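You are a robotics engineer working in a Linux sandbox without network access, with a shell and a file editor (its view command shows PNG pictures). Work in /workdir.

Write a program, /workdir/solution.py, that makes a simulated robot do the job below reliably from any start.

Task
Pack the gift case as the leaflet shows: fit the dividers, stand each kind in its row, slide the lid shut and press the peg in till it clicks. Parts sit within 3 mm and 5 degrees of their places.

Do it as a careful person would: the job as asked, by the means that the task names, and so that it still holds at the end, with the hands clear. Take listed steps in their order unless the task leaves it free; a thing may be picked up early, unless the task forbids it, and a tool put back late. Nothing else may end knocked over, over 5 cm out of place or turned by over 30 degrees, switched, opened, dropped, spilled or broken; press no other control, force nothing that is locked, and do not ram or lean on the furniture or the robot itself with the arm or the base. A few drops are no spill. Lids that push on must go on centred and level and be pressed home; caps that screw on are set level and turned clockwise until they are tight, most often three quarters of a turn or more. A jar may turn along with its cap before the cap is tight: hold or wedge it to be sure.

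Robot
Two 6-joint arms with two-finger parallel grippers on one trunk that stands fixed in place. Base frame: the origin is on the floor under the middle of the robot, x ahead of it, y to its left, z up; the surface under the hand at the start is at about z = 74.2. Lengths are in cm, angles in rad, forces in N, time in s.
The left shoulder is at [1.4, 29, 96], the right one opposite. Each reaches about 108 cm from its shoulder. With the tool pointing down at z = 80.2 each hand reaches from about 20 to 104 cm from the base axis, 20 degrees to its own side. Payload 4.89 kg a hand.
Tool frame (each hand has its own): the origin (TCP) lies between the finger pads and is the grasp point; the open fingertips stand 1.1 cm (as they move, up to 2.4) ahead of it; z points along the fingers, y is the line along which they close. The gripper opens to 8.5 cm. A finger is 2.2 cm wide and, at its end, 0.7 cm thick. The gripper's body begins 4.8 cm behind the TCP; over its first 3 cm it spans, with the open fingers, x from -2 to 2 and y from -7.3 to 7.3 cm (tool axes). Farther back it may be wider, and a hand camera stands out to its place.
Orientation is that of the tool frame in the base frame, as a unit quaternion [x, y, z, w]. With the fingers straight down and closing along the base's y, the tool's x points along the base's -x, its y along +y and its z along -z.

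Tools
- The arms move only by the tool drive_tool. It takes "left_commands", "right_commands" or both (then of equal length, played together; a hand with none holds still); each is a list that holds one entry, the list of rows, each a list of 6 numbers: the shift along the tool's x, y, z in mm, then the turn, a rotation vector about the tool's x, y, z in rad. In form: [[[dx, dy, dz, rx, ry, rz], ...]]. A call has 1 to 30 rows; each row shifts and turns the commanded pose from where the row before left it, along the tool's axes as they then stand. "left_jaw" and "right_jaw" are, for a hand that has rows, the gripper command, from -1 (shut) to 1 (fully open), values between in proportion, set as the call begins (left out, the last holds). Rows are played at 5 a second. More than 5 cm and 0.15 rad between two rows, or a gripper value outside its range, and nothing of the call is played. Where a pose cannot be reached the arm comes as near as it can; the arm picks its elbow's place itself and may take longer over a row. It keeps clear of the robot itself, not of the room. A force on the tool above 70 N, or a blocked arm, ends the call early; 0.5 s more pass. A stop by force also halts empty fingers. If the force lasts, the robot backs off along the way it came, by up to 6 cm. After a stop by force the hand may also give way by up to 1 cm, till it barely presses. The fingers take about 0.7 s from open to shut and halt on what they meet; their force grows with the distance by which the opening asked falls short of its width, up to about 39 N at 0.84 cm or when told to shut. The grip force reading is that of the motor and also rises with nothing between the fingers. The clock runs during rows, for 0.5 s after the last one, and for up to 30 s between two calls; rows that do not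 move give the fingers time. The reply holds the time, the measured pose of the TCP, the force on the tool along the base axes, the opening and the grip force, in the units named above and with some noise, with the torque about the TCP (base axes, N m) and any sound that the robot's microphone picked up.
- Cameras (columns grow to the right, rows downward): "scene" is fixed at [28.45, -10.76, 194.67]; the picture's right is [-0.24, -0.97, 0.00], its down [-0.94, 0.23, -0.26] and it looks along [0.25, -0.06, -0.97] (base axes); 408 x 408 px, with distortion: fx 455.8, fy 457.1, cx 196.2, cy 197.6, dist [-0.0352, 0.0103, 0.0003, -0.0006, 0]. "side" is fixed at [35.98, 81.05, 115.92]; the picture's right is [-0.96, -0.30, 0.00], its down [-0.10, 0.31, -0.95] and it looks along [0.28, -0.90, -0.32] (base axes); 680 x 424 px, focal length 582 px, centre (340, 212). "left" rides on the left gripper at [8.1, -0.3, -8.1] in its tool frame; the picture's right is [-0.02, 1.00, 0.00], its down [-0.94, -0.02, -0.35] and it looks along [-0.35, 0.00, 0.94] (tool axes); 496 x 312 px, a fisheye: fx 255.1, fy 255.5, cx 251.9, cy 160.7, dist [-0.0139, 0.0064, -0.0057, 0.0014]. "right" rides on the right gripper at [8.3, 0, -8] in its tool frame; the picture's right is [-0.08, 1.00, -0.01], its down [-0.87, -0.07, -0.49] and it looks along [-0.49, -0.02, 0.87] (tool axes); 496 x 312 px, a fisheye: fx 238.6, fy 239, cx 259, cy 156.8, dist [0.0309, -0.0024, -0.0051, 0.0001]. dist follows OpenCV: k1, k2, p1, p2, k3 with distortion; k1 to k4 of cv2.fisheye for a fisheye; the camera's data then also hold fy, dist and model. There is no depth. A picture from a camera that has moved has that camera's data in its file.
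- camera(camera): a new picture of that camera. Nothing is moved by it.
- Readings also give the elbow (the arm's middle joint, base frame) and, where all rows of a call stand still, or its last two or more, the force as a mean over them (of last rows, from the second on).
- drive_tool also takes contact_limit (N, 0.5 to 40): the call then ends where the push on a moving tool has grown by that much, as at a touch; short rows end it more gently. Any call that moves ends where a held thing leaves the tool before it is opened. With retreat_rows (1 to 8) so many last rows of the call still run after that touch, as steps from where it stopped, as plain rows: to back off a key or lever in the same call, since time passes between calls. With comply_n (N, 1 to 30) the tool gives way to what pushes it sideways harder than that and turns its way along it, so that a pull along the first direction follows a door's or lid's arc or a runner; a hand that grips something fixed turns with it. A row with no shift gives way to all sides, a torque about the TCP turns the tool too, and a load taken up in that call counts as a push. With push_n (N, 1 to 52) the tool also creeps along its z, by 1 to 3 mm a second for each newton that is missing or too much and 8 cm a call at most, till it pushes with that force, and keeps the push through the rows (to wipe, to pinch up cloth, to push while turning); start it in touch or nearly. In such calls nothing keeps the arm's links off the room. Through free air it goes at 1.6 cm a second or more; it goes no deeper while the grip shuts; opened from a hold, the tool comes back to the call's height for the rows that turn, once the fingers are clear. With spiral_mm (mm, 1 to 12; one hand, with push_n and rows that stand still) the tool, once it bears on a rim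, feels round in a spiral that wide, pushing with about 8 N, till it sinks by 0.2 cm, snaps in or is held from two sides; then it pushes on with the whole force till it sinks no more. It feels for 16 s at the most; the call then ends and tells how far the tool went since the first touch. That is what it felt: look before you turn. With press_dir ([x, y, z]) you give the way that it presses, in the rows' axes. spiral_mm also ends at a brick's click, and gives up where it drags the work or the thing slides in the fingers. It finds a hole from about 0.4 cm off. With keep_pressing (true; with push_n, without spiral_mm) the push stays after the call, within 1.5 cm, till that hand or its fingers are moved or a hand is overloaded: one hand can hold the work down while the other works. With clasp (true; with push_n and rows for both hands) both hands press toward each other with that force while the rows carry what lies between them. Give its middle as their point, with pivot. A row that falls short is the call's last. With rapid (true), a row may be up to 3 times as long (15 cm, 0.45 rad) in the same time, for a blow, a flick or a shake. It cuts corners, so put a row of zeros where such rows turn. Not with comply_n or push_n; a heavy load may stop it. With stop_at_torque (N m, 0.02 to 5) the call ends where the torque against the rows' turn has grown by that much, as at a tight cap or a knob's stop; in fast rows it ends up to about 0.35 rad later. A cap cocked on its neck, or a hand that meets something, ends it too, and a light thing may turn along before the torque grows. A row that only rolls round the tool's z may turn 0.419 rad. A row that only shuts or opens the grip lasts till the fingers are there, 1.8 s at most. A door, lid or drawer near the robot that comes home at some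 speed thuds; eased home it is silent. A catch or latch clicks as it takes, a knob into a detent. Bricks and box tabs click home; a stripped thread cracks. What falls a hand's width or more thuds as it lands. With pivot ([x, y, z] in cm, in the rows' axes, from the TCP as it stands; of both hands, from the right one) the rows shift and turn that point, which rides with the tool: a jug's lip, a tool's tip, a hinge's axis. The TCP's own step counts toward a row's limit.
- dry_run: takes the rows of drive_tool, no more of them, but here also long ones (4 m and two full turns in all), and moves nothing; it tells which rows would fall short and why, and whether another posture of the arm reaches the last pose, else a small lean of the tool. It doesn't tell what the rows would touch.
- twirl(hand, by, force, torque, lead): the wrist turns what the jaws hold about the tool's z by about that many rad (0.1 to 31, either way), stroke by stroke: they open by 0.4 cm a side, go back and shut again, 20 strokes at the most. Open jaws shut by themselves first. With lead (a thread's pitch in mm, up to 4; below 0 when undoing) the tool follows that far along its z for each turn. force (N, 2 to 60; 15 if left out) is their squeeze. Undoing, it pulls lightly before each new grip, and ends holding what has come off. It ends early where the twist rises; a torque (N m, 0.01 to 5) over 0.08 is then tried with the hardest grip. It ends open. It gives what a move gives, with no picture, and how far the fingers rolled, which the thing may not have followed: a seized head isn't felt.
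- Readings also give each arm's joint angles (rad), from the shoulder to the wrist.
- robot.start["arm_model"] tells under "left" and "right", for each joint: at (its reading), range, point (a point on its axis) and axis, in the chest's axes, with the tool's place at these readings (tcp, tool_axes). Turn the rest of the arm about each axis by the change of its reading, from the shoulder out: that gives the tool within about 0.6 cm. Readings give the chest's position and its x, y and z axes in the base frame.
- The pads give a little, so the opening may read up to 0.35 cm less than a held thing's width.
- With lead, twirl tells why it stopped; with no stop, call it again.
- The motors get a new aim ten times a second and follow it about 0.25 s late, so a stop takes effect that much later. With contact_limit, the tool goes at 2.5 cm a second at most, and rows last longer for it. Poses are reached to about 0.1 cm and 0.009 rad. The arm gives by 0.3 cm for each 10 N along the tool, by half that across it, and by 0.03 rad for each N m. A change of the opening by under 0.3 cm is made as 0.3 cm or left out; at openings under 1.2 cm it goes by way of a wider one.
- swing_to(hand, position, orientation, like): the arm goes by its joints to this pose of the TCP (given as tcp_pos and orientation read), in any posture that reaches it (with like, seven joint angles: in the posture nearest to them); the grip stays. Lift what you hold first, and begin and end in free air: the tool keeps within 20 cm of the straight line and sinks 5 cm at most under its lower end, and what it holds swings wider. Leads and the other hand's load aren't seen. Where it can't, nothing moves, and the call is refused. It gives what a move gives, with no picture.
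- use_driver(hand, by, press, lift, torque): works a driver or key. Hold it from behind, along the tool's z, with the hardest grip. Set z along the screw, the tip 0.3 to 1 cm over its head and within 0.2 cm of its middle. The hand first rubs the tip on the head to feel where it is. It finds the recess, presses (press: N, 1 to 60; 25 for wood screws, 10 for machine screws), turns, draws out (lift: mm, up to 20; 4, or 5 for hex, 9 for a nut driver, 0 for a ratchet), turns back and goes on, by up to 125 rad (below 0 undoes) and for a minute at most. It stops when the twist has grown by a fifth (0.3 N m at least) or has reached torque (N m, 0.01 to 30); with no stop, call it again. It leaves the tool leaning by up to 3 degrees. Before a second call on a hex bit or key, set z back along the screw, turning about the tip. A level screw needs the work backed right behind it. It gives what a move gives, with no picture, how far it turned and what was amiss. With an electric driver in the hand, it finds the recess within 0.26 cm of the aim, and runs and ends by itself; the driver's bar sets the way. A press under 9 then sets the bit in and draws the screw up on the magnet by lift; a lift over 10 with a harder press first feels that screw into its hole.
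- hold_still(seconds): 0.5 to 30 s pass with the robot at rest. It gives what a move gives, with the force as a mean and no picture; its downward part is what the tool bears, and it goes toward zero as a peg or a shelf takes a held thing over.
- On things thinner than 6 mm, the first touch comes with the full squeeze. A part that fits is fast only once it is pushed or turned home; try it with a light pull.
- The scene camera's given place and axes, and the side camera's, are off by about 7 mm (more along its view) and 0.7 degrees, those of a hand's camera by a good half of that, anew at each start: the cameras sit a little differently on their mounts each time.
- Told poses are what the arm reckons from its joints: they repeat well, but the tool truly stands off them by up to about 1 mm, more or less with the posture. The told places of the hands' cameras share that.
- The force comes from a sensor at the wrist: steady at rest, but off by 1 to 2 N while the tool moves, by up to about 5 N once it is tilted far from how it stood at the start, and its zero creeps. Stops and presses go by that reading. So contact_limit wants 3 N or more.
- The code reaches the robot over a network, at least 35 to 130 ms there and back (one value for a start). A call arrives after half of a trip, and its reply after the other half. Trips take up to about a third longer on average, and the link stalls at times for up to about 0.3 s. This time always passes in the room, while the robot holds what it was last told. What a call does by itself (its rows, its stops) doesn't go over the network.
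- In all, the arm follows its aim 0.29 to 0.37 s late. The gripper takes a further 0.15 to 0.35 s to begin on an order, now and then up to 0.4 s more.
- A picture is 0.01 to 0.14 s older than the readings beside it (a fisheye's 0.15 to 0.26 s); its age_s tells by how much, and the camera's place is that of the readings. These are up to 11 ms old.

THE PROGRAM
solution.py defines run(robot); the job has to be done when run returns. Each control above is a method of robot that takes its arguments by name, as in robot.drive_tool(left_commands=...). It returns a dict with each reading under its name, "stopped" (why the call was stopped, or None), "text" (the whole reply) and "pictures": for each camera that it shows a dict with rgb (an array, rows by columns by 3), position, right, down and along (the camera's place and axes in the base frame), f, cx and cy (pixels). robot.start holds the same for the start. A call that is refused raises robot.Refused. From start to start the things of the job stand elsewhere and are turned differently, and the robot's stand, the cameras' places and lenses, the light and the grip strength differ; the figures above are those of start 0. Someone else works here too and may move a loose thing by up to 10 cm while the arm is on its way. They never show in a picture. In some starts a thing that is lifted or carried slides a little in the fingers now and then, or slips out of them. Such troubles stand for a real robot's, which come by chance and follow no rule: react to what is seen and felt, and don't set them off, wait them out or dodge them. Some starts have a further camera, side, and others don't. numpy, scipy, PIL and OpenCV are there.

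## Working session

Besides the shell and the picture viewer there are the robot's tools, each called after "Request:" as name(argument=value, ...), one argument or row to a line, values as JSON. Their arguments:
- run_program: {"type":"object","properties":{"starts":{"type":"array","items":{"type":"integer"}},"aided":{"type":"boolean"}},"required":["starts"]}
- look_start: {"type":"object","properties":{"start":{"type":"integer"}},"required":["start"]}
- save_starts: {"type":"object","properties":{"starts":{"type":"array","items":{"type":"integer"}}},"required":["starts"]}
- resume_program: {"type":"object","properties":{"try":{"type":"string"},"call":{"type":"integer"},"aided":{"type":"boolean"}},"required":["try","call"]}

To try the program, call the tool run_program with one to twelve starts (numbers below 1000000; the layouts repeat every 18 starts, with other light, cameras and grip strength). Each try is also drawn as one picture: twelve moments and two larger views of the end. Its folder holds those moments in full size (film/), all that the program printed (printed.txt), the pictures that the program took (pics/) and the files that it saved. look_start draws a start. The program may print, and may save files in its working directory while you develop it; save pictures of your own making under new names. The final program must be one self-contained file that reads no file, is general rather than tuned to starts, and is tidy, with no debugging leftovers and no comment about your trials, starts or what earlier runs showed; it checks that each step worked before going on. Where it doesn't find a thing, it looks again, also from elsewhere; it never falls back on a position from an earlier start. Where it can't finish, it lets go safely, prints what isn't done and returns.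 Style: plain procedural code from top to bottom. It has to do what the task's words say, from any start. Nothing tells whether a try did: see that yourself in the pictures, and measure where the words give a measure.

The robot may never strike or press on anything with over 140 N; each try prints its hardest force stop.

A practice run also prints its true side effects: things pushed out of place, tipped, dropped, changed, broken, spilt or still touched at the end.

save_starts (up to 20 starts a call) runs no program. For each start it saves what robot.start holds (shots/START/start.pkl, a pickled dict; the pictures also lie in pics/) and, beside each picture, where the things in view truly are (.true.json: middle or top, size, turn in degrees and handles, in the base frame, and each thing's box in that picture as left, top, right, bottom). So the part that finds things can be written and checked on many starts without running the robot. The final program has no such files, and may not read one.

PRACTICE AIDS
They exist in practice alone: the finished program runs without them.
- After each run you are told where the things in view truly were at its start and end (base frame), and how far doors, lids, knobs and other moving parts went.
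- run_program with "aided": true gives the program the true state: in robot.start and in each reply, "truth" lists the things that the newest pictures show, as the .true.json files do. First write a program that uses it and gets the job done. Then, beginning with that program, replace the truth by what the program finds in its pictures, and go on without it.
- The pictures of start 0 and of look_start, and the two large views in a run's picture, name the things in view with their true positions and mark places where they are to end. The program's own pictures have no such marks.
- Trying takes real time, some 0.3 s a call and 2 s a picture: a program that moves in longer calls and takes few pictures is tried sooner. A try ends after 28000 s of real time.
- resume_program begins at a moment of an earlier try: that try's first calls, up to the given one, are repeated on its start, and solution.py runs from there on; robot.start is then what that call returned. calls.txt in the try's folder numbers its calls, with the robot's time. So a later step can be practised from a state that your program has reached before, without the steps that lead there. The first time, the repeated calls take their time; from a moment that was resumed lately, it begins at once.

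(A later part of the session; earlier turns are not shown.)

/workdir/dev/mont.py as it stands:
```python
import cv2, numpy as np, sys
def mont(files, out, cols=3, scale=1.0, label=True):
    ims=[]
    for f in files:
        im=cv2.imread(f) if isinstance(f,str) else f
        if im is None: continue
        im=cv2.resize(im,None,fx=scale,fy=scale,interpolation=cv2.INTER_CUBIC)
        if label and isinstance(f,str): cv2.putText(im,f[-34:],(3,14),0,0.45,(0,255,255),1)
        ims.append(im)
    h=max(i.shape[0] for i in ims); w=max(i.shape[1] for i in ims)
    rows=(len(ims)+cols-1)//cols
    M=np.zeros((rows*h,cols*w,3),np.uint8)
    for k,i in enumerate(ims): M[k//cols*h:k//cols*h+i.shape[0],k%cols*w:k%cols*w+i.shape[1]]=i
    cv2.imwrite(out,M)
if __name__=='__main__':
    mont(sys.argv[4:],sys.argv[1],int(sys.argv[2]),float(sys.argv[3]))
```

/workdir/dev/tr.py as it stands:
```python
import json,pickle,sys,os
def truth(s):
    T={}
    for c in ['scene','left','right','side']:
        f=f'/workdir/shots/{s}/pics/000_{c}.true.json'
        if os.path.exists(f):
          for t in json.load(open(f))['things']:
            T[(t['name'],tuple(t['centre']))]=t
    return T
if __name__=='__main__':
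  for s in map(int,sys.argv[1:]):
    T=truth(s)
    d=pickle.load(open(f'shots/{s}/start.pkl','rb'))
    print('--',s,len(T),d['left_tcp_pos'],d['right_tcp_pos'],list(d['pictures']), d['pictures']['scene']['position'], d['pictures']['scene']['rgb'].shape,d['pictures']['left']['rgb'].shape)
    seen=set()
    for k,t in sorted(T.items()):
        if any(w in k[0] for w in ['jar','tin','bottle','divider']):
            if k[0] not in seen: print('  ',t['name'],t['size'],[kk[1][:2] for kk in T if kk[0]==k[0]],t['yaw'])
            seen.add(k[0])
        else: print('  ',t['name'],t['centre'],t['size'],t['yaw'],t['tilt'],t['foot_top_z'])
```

View /workdir/v/a.png

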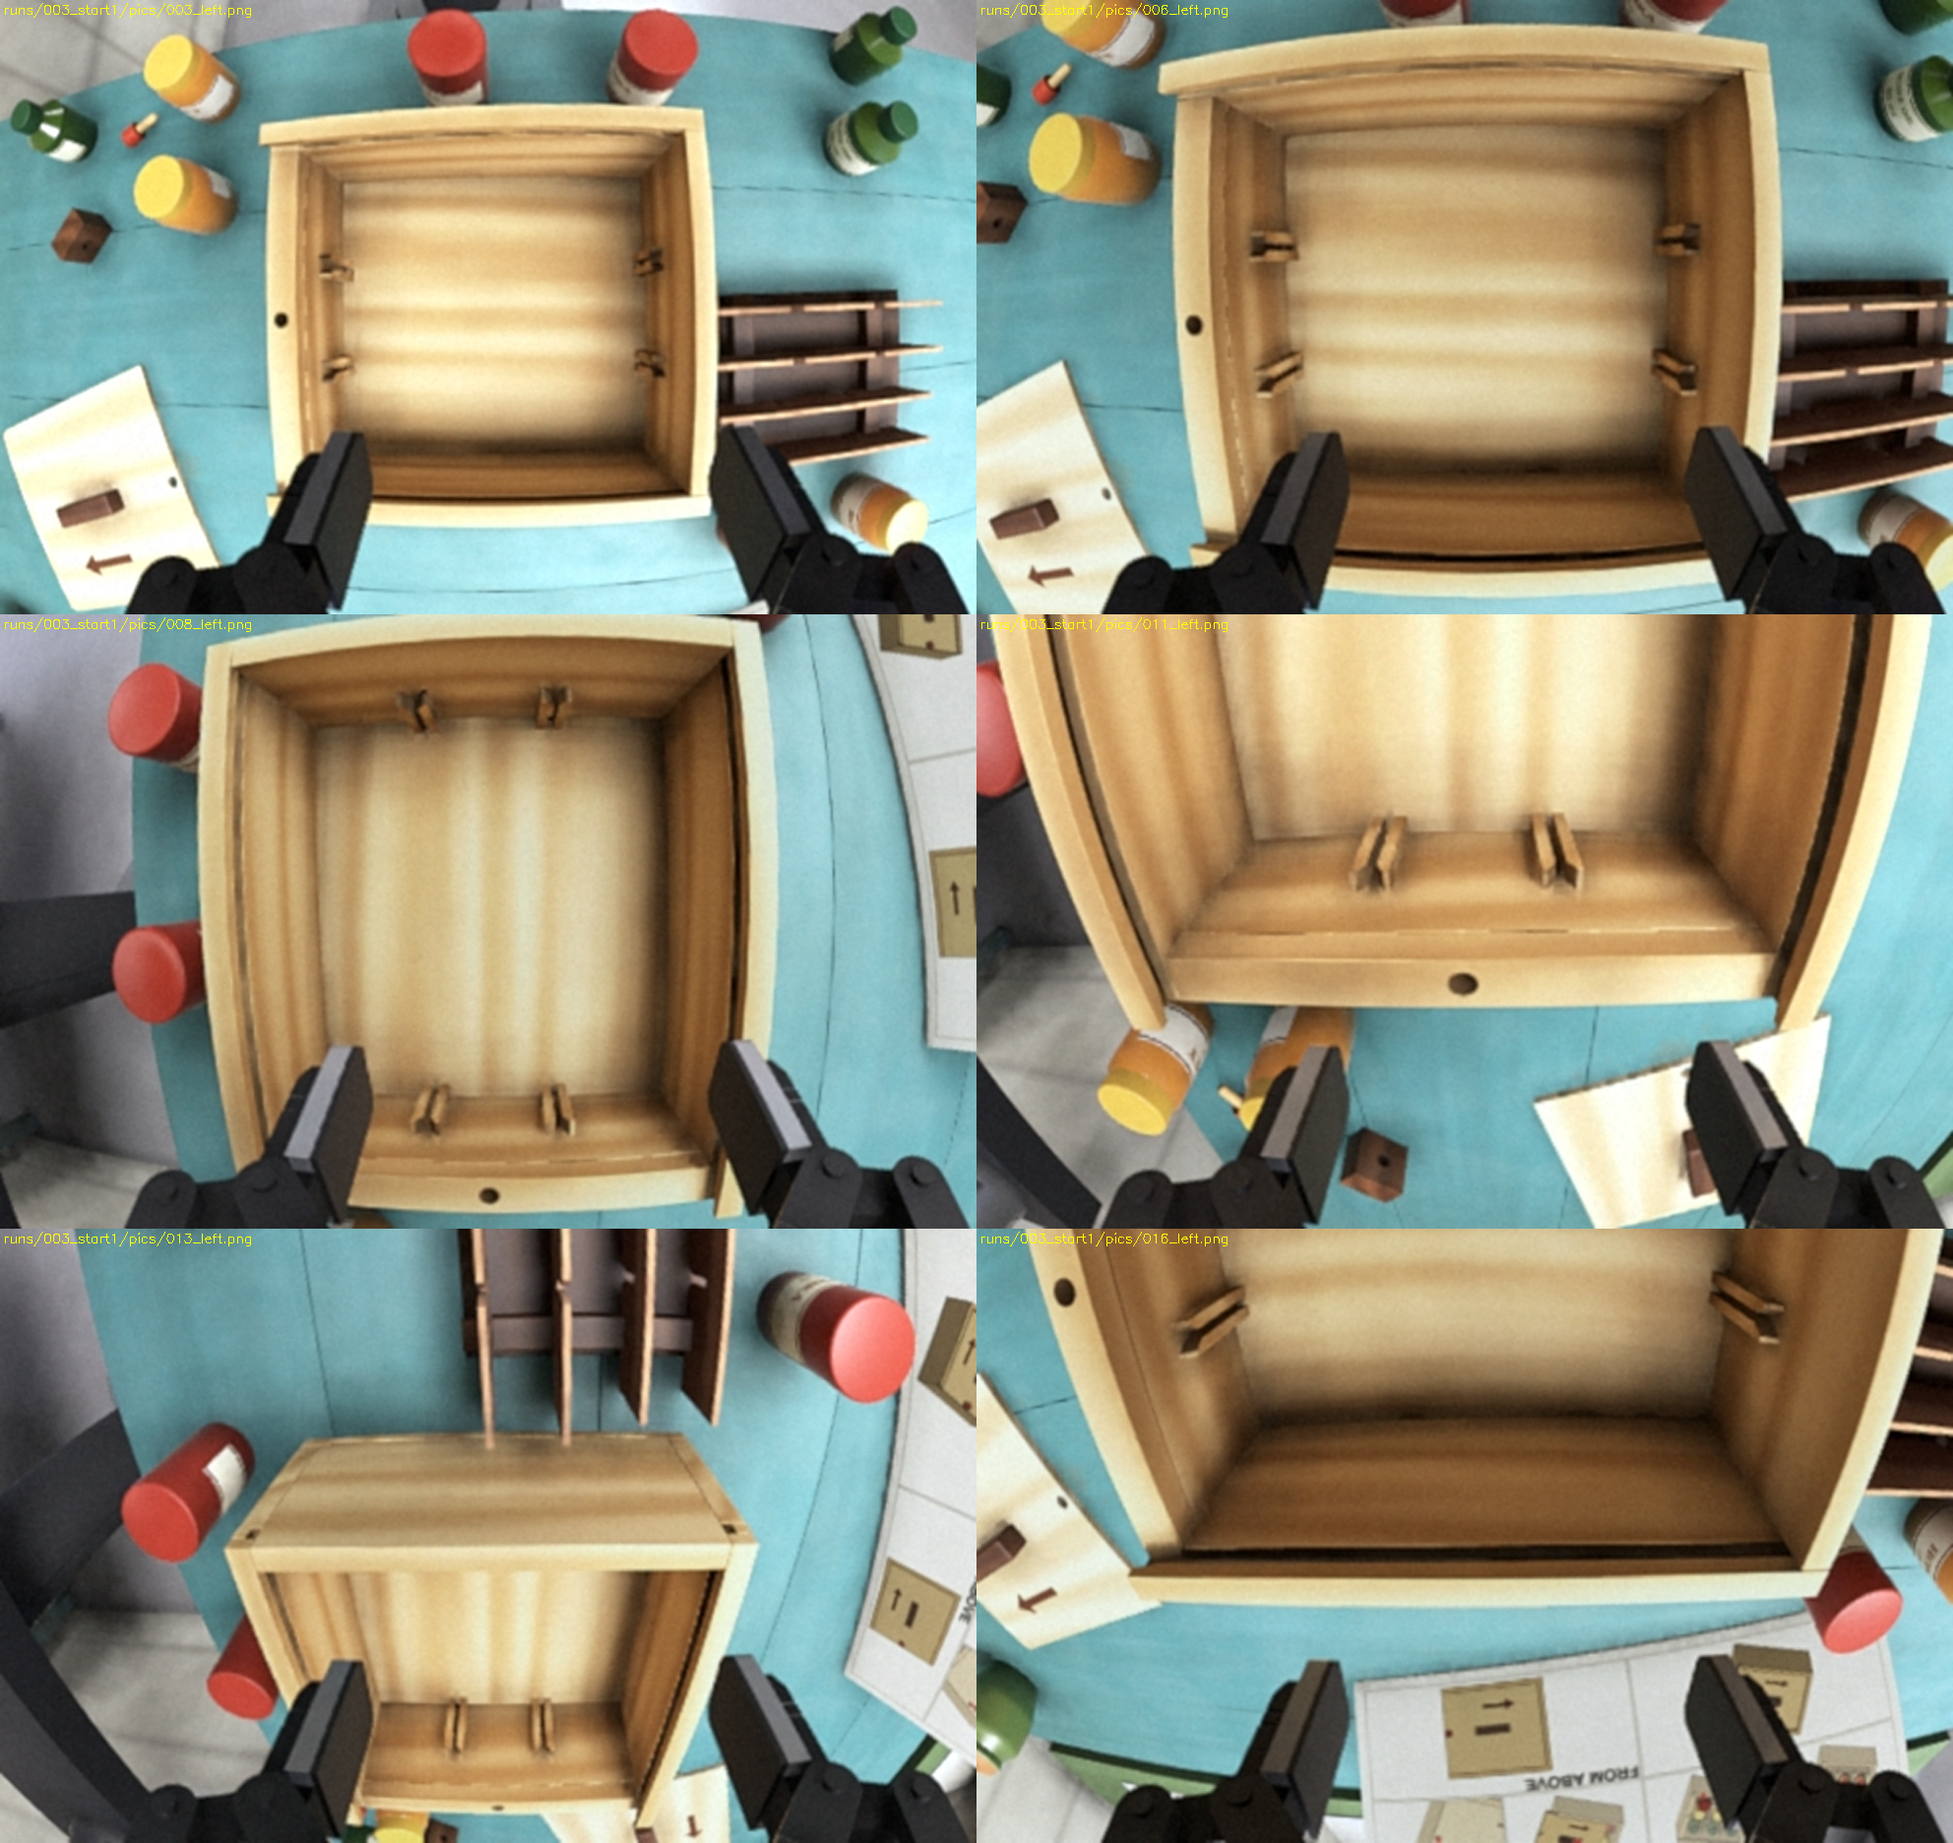

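View /workdir/v/b.png

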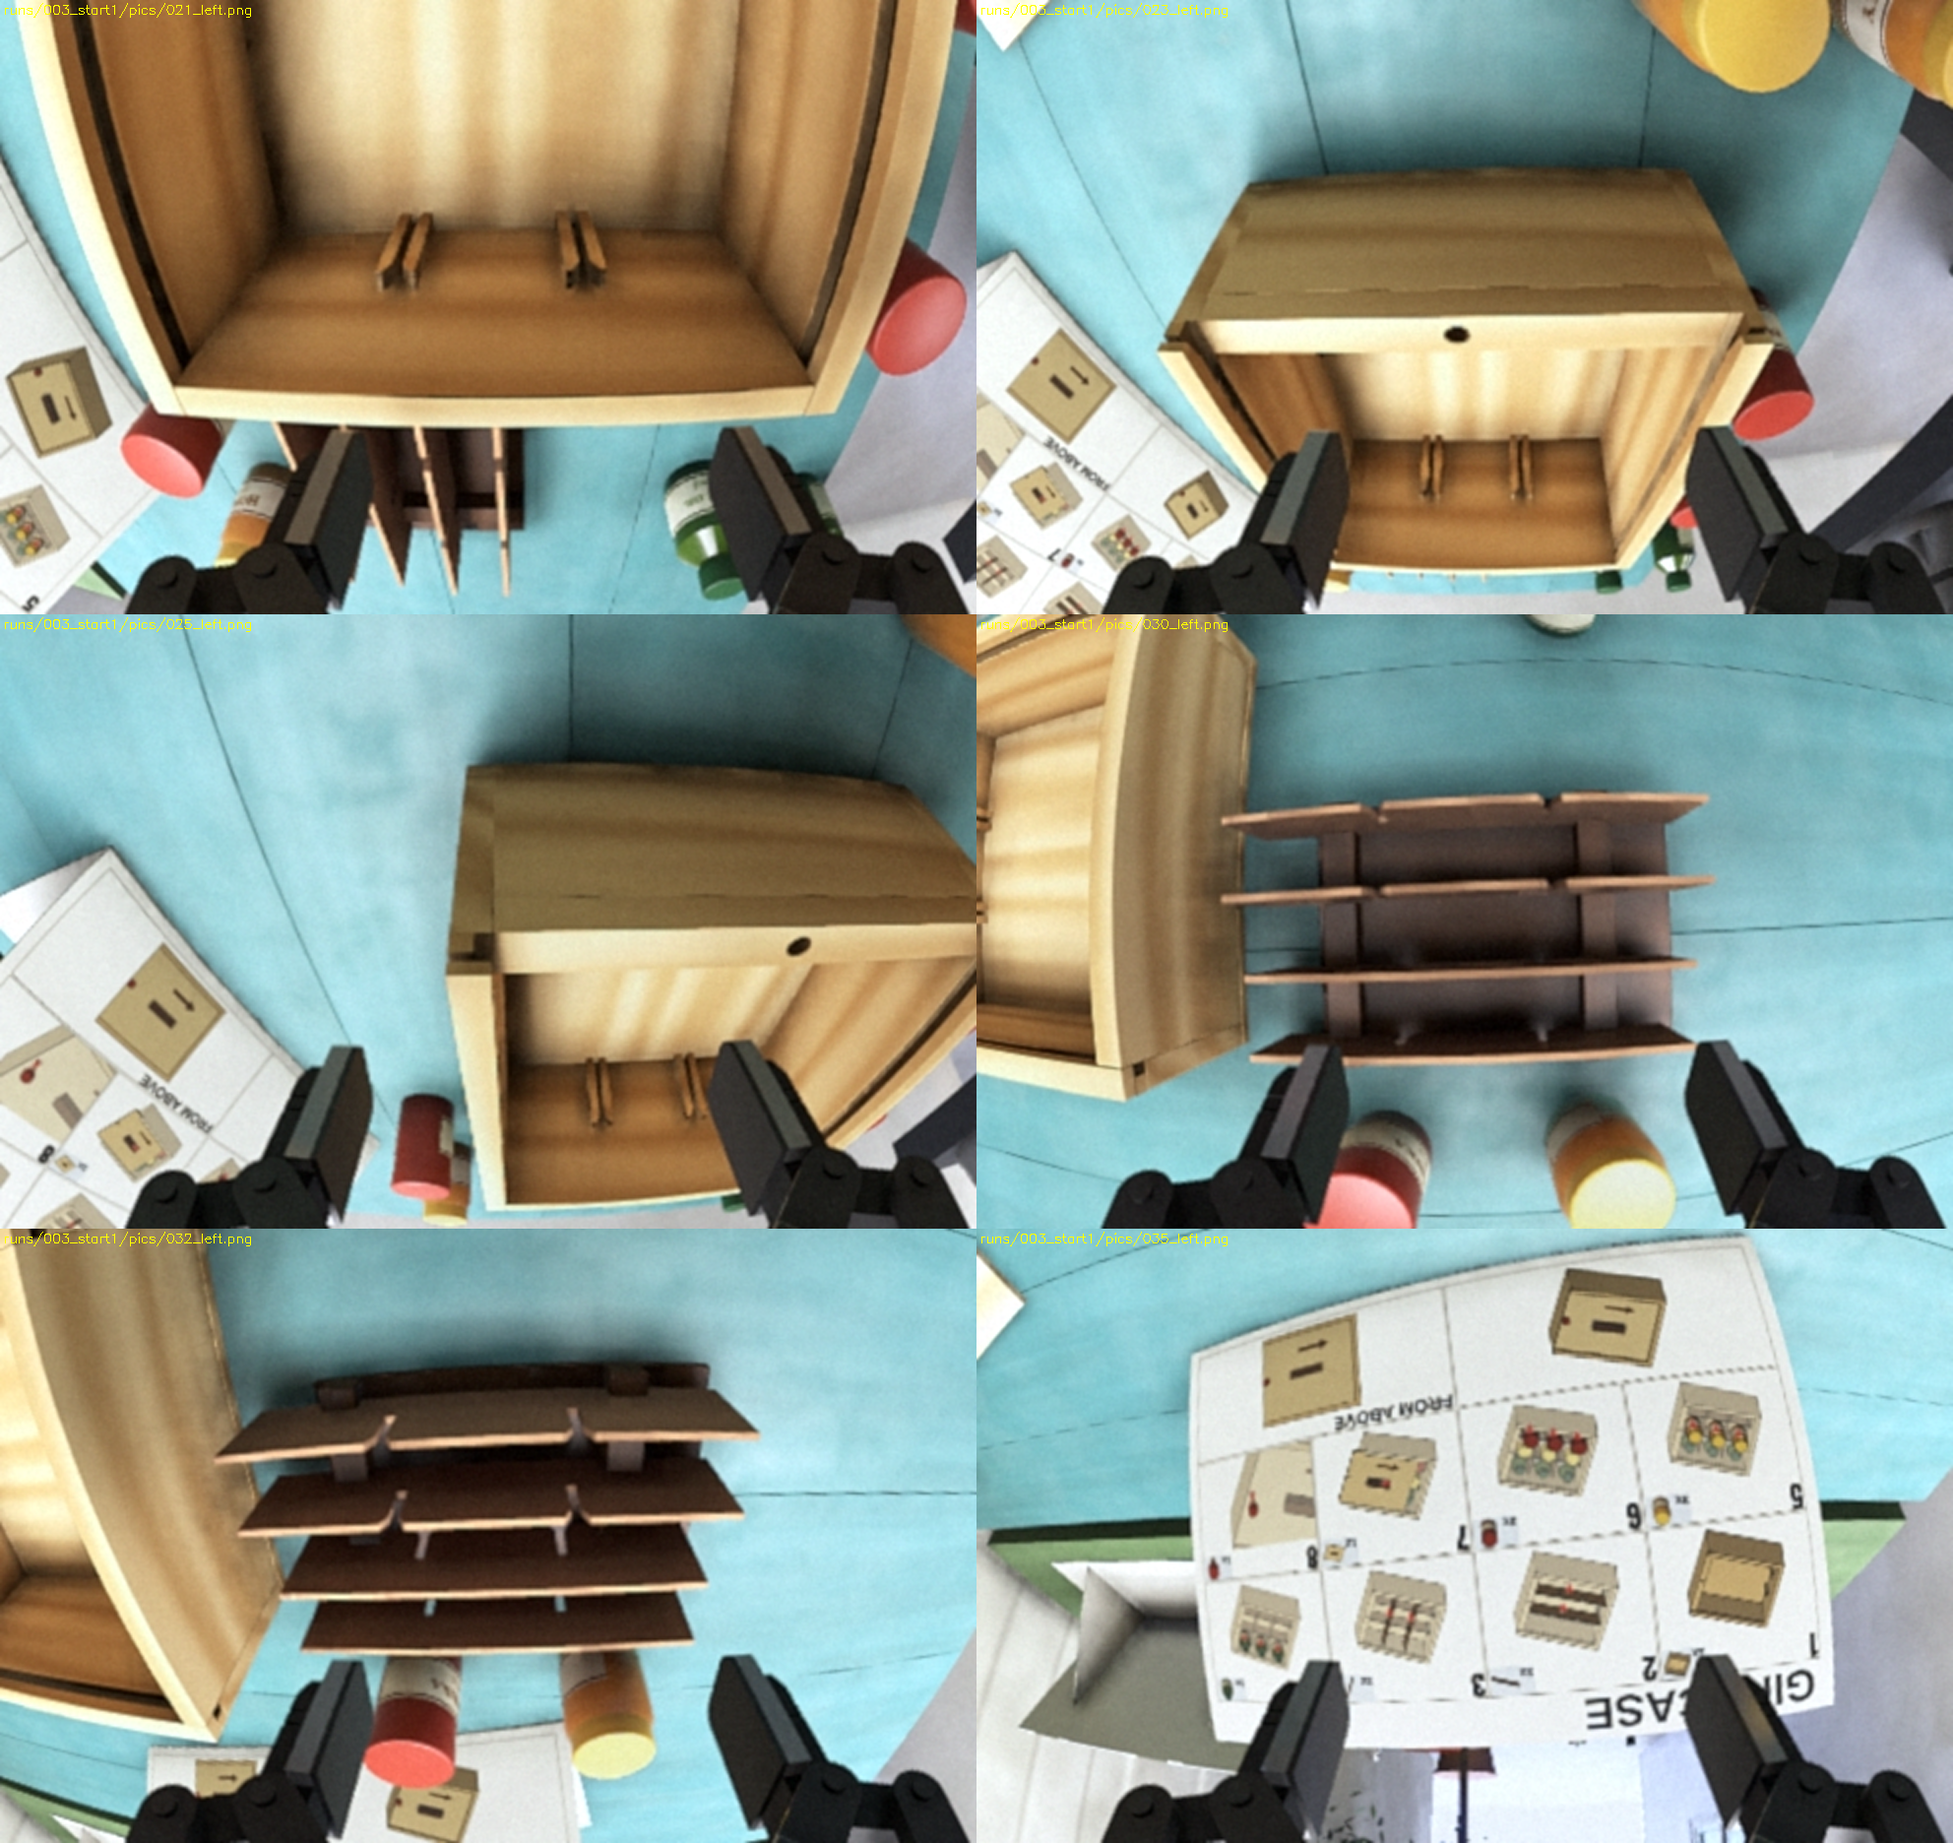

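View /workdir/v/c.png

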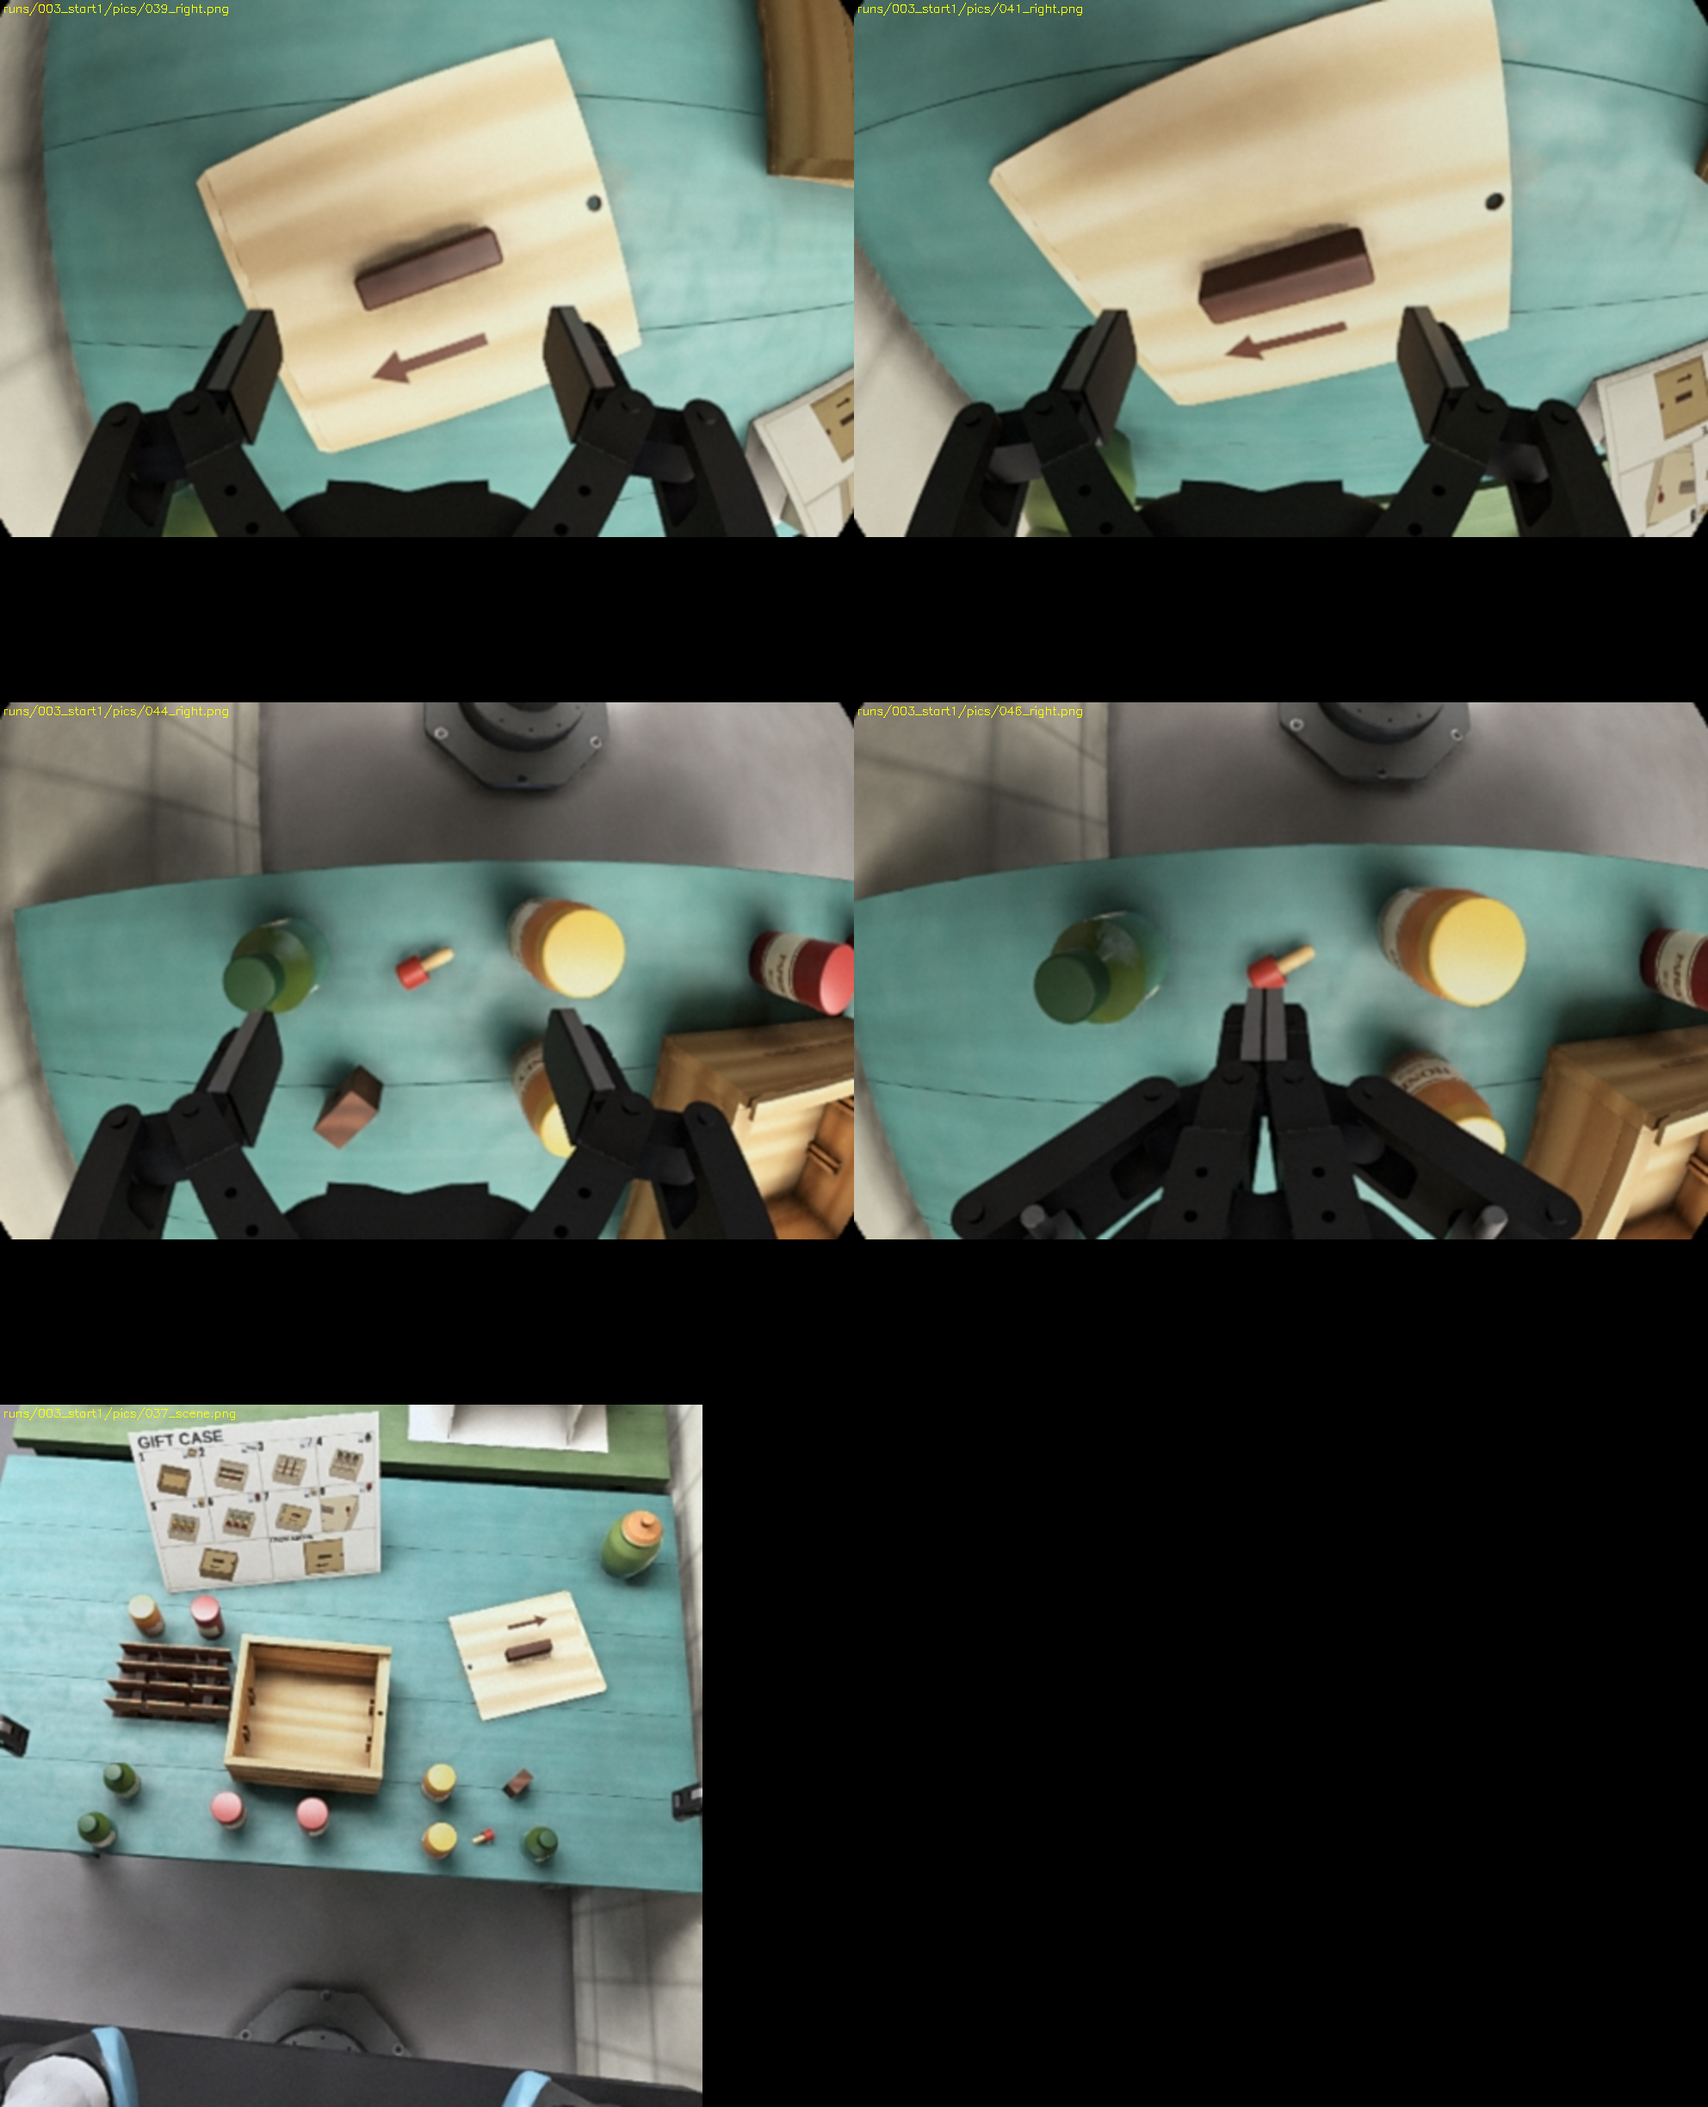

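```bash
cd /workdir
python3 - <<'E'
import sys; sys.path.insert(0,'dev')
from tr import truth
import numpy as np
rows=[]
names=None
for s in range(18):
    T=truth(s); d={}
    for k,t in T.items():
        for i in range(3): d[(k[0],i)]=t['size'][i]
        if k[0]=='pine gift case': z0=t['foot_top_z'][0]
    names=sorted(d); rows.append([d[n] for n in names])
A=np.array(rows); 
u,sv,vt=np.linalg.svd(A,full_matrices=False)
v=vt[0]/vt[0][names.index(('sliding lid',0))]*23.0
sc=A@v/(v@v)
for n,x in zip(names,v): print(n,round(x,3))
print(sc.round(4).tolist())
E
cat > dev/meas.py <<'E'
import numpy as np, cv2, pickle
from scipy.spatial.transform import Rotation as Rot
from scipy.optimize import least_squares
from scipy.ndimage import map_coordinates
def cam(P,fix):
    R=np.c_[P['right'],P['down'],P['along']]
    return P['position']+R@fix[:3], R@Rot.from_rotvec(fix[3:]).as_matrix()
def proj(P,X,fix):
    c,R=cam(P,fix); q=(X-c)@R
    r=np.hypot(q[...,0],q[...,1])+1e-12; th=np.arctan2(r,q[...,2]); k=P['dist']
    d=th*(1+k[0]*th**2+k[1]*th**4+k[2]*th**6+k[3]*th**8)/r
    return np.stack([P['cx']+P['f']*d*q[...,0],P['cy']+P['fy']*d*q[...,1]],-1)
def ray(P,uv,fix):
    c,R=cam(P,fix); x=(uv[0]-P['cx'])/P['f']; y=(uv[1]-P['cy'])/P['fy']; td=np.hypot(x,y); th=td;k=P['dist']
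    for _ in range(10): th=td/(1+k[0]*th**2+k[1]*th**4+k[2]*th**6+k[3]*th**8)
    return c,R@np.array([x/td*np.sin(th),y/td*np.sin(th),np.cos(th)])
def hidden(c,X,boxes):
    d=c-X; h=np.zeros(len(X),bool)
    for lo,hi in boxes:
        lo=np.array(lo)+.03; hi=np.array(hi)-.03
        with np.errstate(all='ignore'):
            a=(lo-X)/d; b=(hi-X)/d
        t0=np.minimum(a,b).max(1); t1=np.maximum(a,b).min(1)
        h|=(t1>np.maximum(t0,0))&(t0<1)
    return h
def rect(P,fix,o,u,v,ur,vr,res):
    U,V=np.meshgrid(np.arange(ur[0],ur[1],res),np.arange(vr[1],vr[0],-res))
    uv=proj(P,o+U[...,None]*u+V[...,None]*v,fix).astype(np.float32)
    im=cv2.remap(P['rgb'][...,::-1].copy(),uv[...,0],uv[...,1],cv2.INTER_CUBIC)
    for a in range(int(np.ceil(ur[0])),int(ur[1])+1):
        x=int(round((a-ur[0])/res)); cv2.putText(im,str(a),(x-4,10),0,.35,(0,0,255))
        for b in range(int(np.ceil(vr[0])),int(vr[1])+1):
            y=int(round((vr[1]-b)/res)); cv2.drawMarker(im,(x,y),(255,0,0),cv2.MARKER_CROSS,5)
            cv2.putText(im,str(b),(0,y+4),0,.35,(0,0,255))
    return im
E
cat > dev/m1.py <<'E'
import sys; sys.path.insert(0,'dev')
from meas import *
PI=pickle.load(open('runs/003_start1/pics.pkl','rb'))
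V=[PI[i] for i in range(13)]
names='x y z yaw xi xc xo yi yo hl bloom'.split()
def edges(g):
    xi,xc,xo,yi,yo,hl=g
    E=[((-xc,-yo,0),(xo,-yo,0)),((xo,yo,0),(-xc,yo,0)),((-xc,yo,0),(-xc,-yo,0)),((xi,-yi,0),(-xi,-yi,0)),((-xi,yi,0),(xi,yi,0)),((-xi,-yi,0),(-xi,yi,0)),((xo,-yi,-hl),(xo,yi,-hl)),((xi,yi,-hl),(xi,-yi,-hl))]
    X=[];N=[]
    for a,b in E:
        a=np.array(a);b=np.array(b);t=np.linspace(.04,.96,40)[:,None]
        X.append(a+(b-a)*t); d=(b-a)/np.linalg.norm(b-a); N.append(np.tile(d,(40,1)))
    return np.vstack(X),np.vstack(N)
def world(p):
    X,T=edges(p[4:10]); R=Rot.from_euler('z',p[3]).as_matrix()
    return X@R.T+p[:3],T@R.T
p=np.r_[67.5,7.2,85.7,-np.pi/2,10.6,12.0,12.5,9.65,11.05,1.5,0,np.zeros(6)]
for it,rng in enumerate([9,7,5,4,3,2,2,2]):
    obs=[]
    X,T=world(p); R=Rot.from_euler('z',p[3]).as_matrix(); xi,xc,xo,yi,yo,hl=p[4:10]
    boxes=[((-xc,-yo,-11),(xo,-yi,0)),((-xc,yi,-11),(xo,yo,0)),((-xc,-yo,-11),(-xi,yo,0)),((xi,-yo,-11),(xo,yo,-hl))]
    for P in V:
        uv=proj(P,X,p[11:]); t=proj(P,X+.01*T,p[11:])-uv; t/=np.linalg.norm(t,axis=1)[:,None]; n=np.c_[t[:,1],-t[:,0]]
        s=np.arange(-rng-1,rng+1.01,.25); q=uv[:,None]+n[:,None]*s[:,None]
        I=cv2.GaussianBlur(P['rgb'].astype(float),(0,0),.6); I=I[...,0]
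        pr=map_coordinates(I,[q[...,1],q[...,0]],order=3,mode='nearest')
        g=pr[:,4:]-pr[:,:-4]; ss=s[2:-2]; k=g[:,1:-1].argmax(1)+1; i=np.arange(len(k))
        a,b,c=g[i,k-1],g[i,k],g[i,k+1]; off=ss[k]+.25*.5*(a-c)/(a-2*b+c-1e-9)
        ok=(b>8)&(b>=a)&(b>=c)&(pr.min(1)>40)&(uv[:,0]>6)&(uv[:,0]<490)&(uv[:,1]>6)&(uv[:,1]<306)&~hidden((cam(P,p[11:])[0]-p[:3])@R,(X-p[:3])@R,boxes)
        obs.append((ok,(uv+n*off[:,None])[ok],n[ok]))
    def res(p,split=False):
        X,T=world(p)
        r=[((proj(P,X[ok],p[11:])-m)*n).sum(1)-p[10] for P,(ok,m,n) in zip(V,obs)]
        return r if split else np.concatenate(r+[p[11:14]/.4*.3,p[14:]/.007*.3])
    o=least_squares(res,p,loss='cauchy',f_scale=max(.25,rng/8)); p=o.x
    print(rng,len(o.fun),np.median(abs(o.fun)).round(3))
print(dict(zip(names,p.round(3).tolist())),p[11:].round(4))
print([(len(r),float(np.median(abs(r)).round(2))) for r in res(p,True)])
np.save('dev/p1.npy',p)
E
python3 dev/m1.py
```

```text
('long divider', 0) 20.824
('long divider', 1) 0.301
('long divider', 2) 5.072
('pine gift case', 0) 24.273
('pine gift case', 1) 21.846
('pine gift case', 2) 11.216
('red locking peg', 0) 1.813
('red locking peg', 1) 1.813
('red locking peg', 2) 3.633
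('round paprika tin', 0) 4.894
('round paprika tin', 1) 4.894
('round paprika tin', 2) 7.991
('short divider', 0) 18.905
('short divider', 1) 0.301
('short divider', 2) 5.072
('sliding lid', 0) 23.0
('sliding lid', 1) 20.222
('sliding lid', 2) 2.834
('small honey jar', 0) 4.86
('small honey jar', 1) 4.86
('small honey jar', 2) 7.991
('small oil bottle', 0) 4.86
('small oil bottle', 1) 4.86
('small oil bottle', 2) 8.503
[1.0485, 1.0095, 1.0005, 1.0427, 0.9416, 0.9399, 0.9926, 1.0127, 0.926, 0.9738, 0.9429, 0.9843, 0.9998, 1.0611, 0.9939, 1.0178, 1.07, 0.9639]
9 2390 0.224
7 2502 0.218
5 2533 0.2
4 2565 0.189
3 2549 0.175
2 2587 0.167
2 2588 0.167
2 2588 0.167
{'x': 67.529, 'y': 7.302, 'z': 85.701, 'yaw': -1.563, 'xi': 10.758, 'xc': 11.925, 'xo': 12.553, 'yi': 9.834, 'yo': 11.022, 'hl': 1.527, 'bloom': 0.347} [-0.1187 -0.1155 -0.1889 -0.0007  0.0004  0.0019]
[(297, 0.28), (277, 0.13), (239, 0.14), (156, 0.16), (223, 0.12), (163, 0.17), (244, 0.14), (153, 0.18), (230, 0.23), (245, 0.18), (171, 0.24), (76, 0.13), (108, 0.16)]
```

```bash
cd /workdir; cat > dev/m2.py <<'E'
import sys; sys.path.insert(0,'dev')
from meas import *
from mont import mont
PI=pickle.load(open('runs/003_start1/pics.pkl','rb')); p=np.load('dev/p1.npy'); fix=p[11:]
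s=1.0095
R=Rot.from_euler('z',p[3]).as_matrix()*s; ex,ey,ez=R.T; o=p[:3]-ez*11.216
ims=[]
ims.append(rect(PI[7],fix,o-ex*10.657,ey,ez,(-5,11.5),(0,12),.018))
ims.append(rect(PI[3],fix,o+ex*10.657,ey,ez,(-5,11.5),(0,12),.018))
ims.append(rect(PI[5],fix,o+ey*9.742,ex,ez,(3,13),(8,12),.011))
ims.append(rect(PI[9],fix,o+ex*12.435,ey,ez,(3,13),(8,12),.011))
a=np.hstack(ims[:2]); b=np.hstack(ims[2:]); w=min(a.shape[1],b.shape[1])
cv2.imwrite('v/a.png',np.vstack([a[:,:w],b[:,:w]]))
E
python3 dev/m2.py
```

```text
(no output)
```

View /workdir/v/a.png

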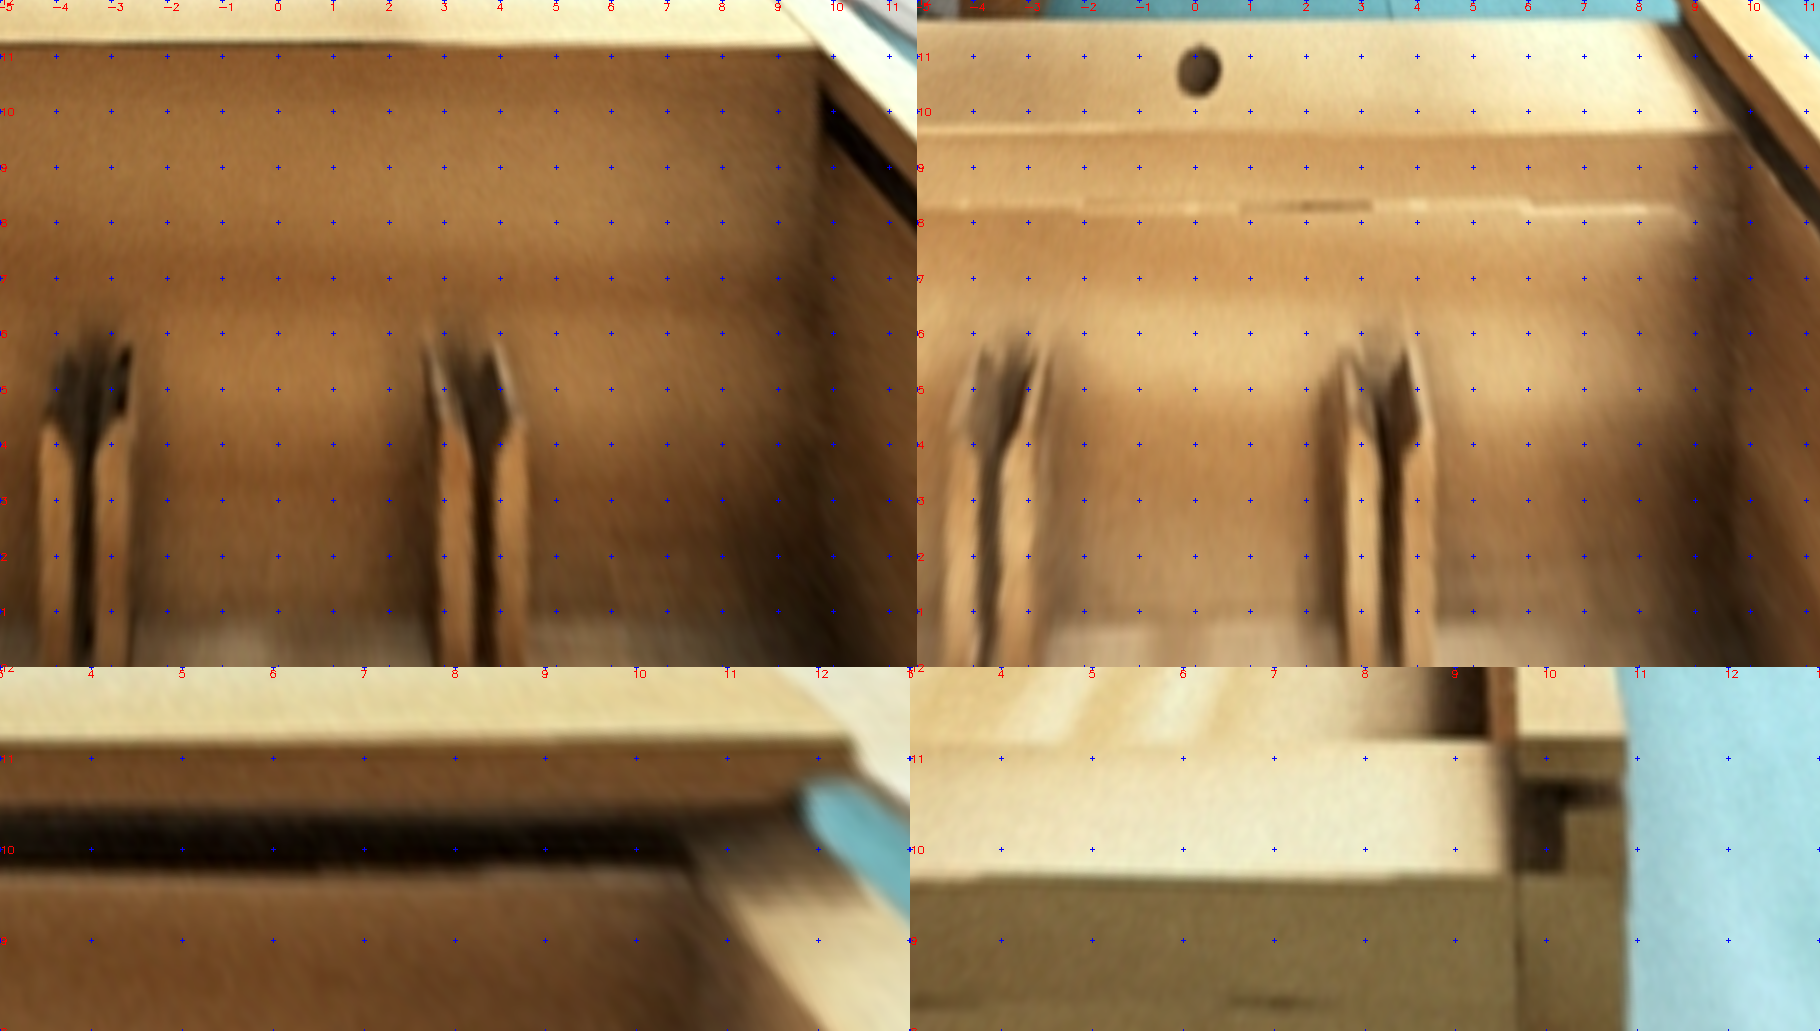

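```bash
cd /workdir
cat > dev/m3.py <<'E'
import sys; sys.path.insert(0,'dev')
from meas import *
PI=pickle.load(open('runs/003_start1/pics.pkl','rb')); p=np.load('dev/p1.npy'); fix=p[11:]
s=1.0095; z0=p[2]-11.216*s
ex,ey,ez=(Rot.from_euler('z',92,degrees=True).as_matrix()*s).T
ims=[]
ims.append(rect(PI[12],fix,np.array([67.2,31.3,z0]),ex,ez,(-11.5,11.5),(-1,7),.025))
ims.append(rect(PI[11],fix,np.array([72.4,31.45,z0+.6*s]),ex,ey,(-11.5,11.5),(-1,7.6),.025))
ex,ey,ez=(Rot.from_euler('z',110,degrees=True).as_matrix()*s).T
ims.append(rect(PI[15],np.zeros(6),np.array([85,-29.9,z0+.6*s]),ex,ey,(-12.5,12.5),(-2,11),.0272))
a=np.vstack([i[:,:918] for i in ims])
ims=[]
def side(P,c,fix,w=4):
    d=np.r_[(np.array(c)-cam(P,fix)[0][:2]),0]; d/=np.linalg.norm(d); u=np.cross(d,[0,0,1])
    return rect(P,fix,np.r_[c,z0],u*s,np.array([0,0,s]),(-w,w),(-1,10),.027)
S=pickle.load(open('shots/0/start.pkl','rb'))['pictures']['side']; 
import meas
old=meas.proj
def pin(P,X,fix):
    c,R=cam(P,fix); q=(X-c)@R
    return np.stack([P['cx']+P['f']*q[...,0]/q[...,2],P['cy']+P['f']*q[...,1]/q[...,2]],-1)
meas.proj=pin; s=1.0485; z0=74.2
b=np.hstack([side(S,c,np.zeros(6)) for c in [(56.5,24.1),(54.6,10.3),(49.3,2.5)]])
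meas.proj=old; s=1.0095; z0=p[2]-11.216*s
ex,ey,ez=(Rot.from_euler('z',115,degrees=True).as_matrix()*s).T
c=rect(PI[19],np.zeros(6),np.array([50.9,-23.2,z0+.9*s]),ex,ey,(-4,4),(-2,2),.012)
d=cv2.resize(PI[13]['rgb'][::-1,::-1,::-1][20:230,50:390],None,fx=2.6,fy=2.6,interpolation=cv2.INTER_CUBIC)
M=np.zeros((1300,1820,3),np.uint8); M[:a.shape[0],:918]=a; y=0
for i in (b,c,d): M[y:y+i.shape[0],920:920+i.shape[1]]=i; y+=i.shape[0]
cv2.imwrite('v/a.png',M)
E
python3 dev/m3.py
```

```text
(no output)
```

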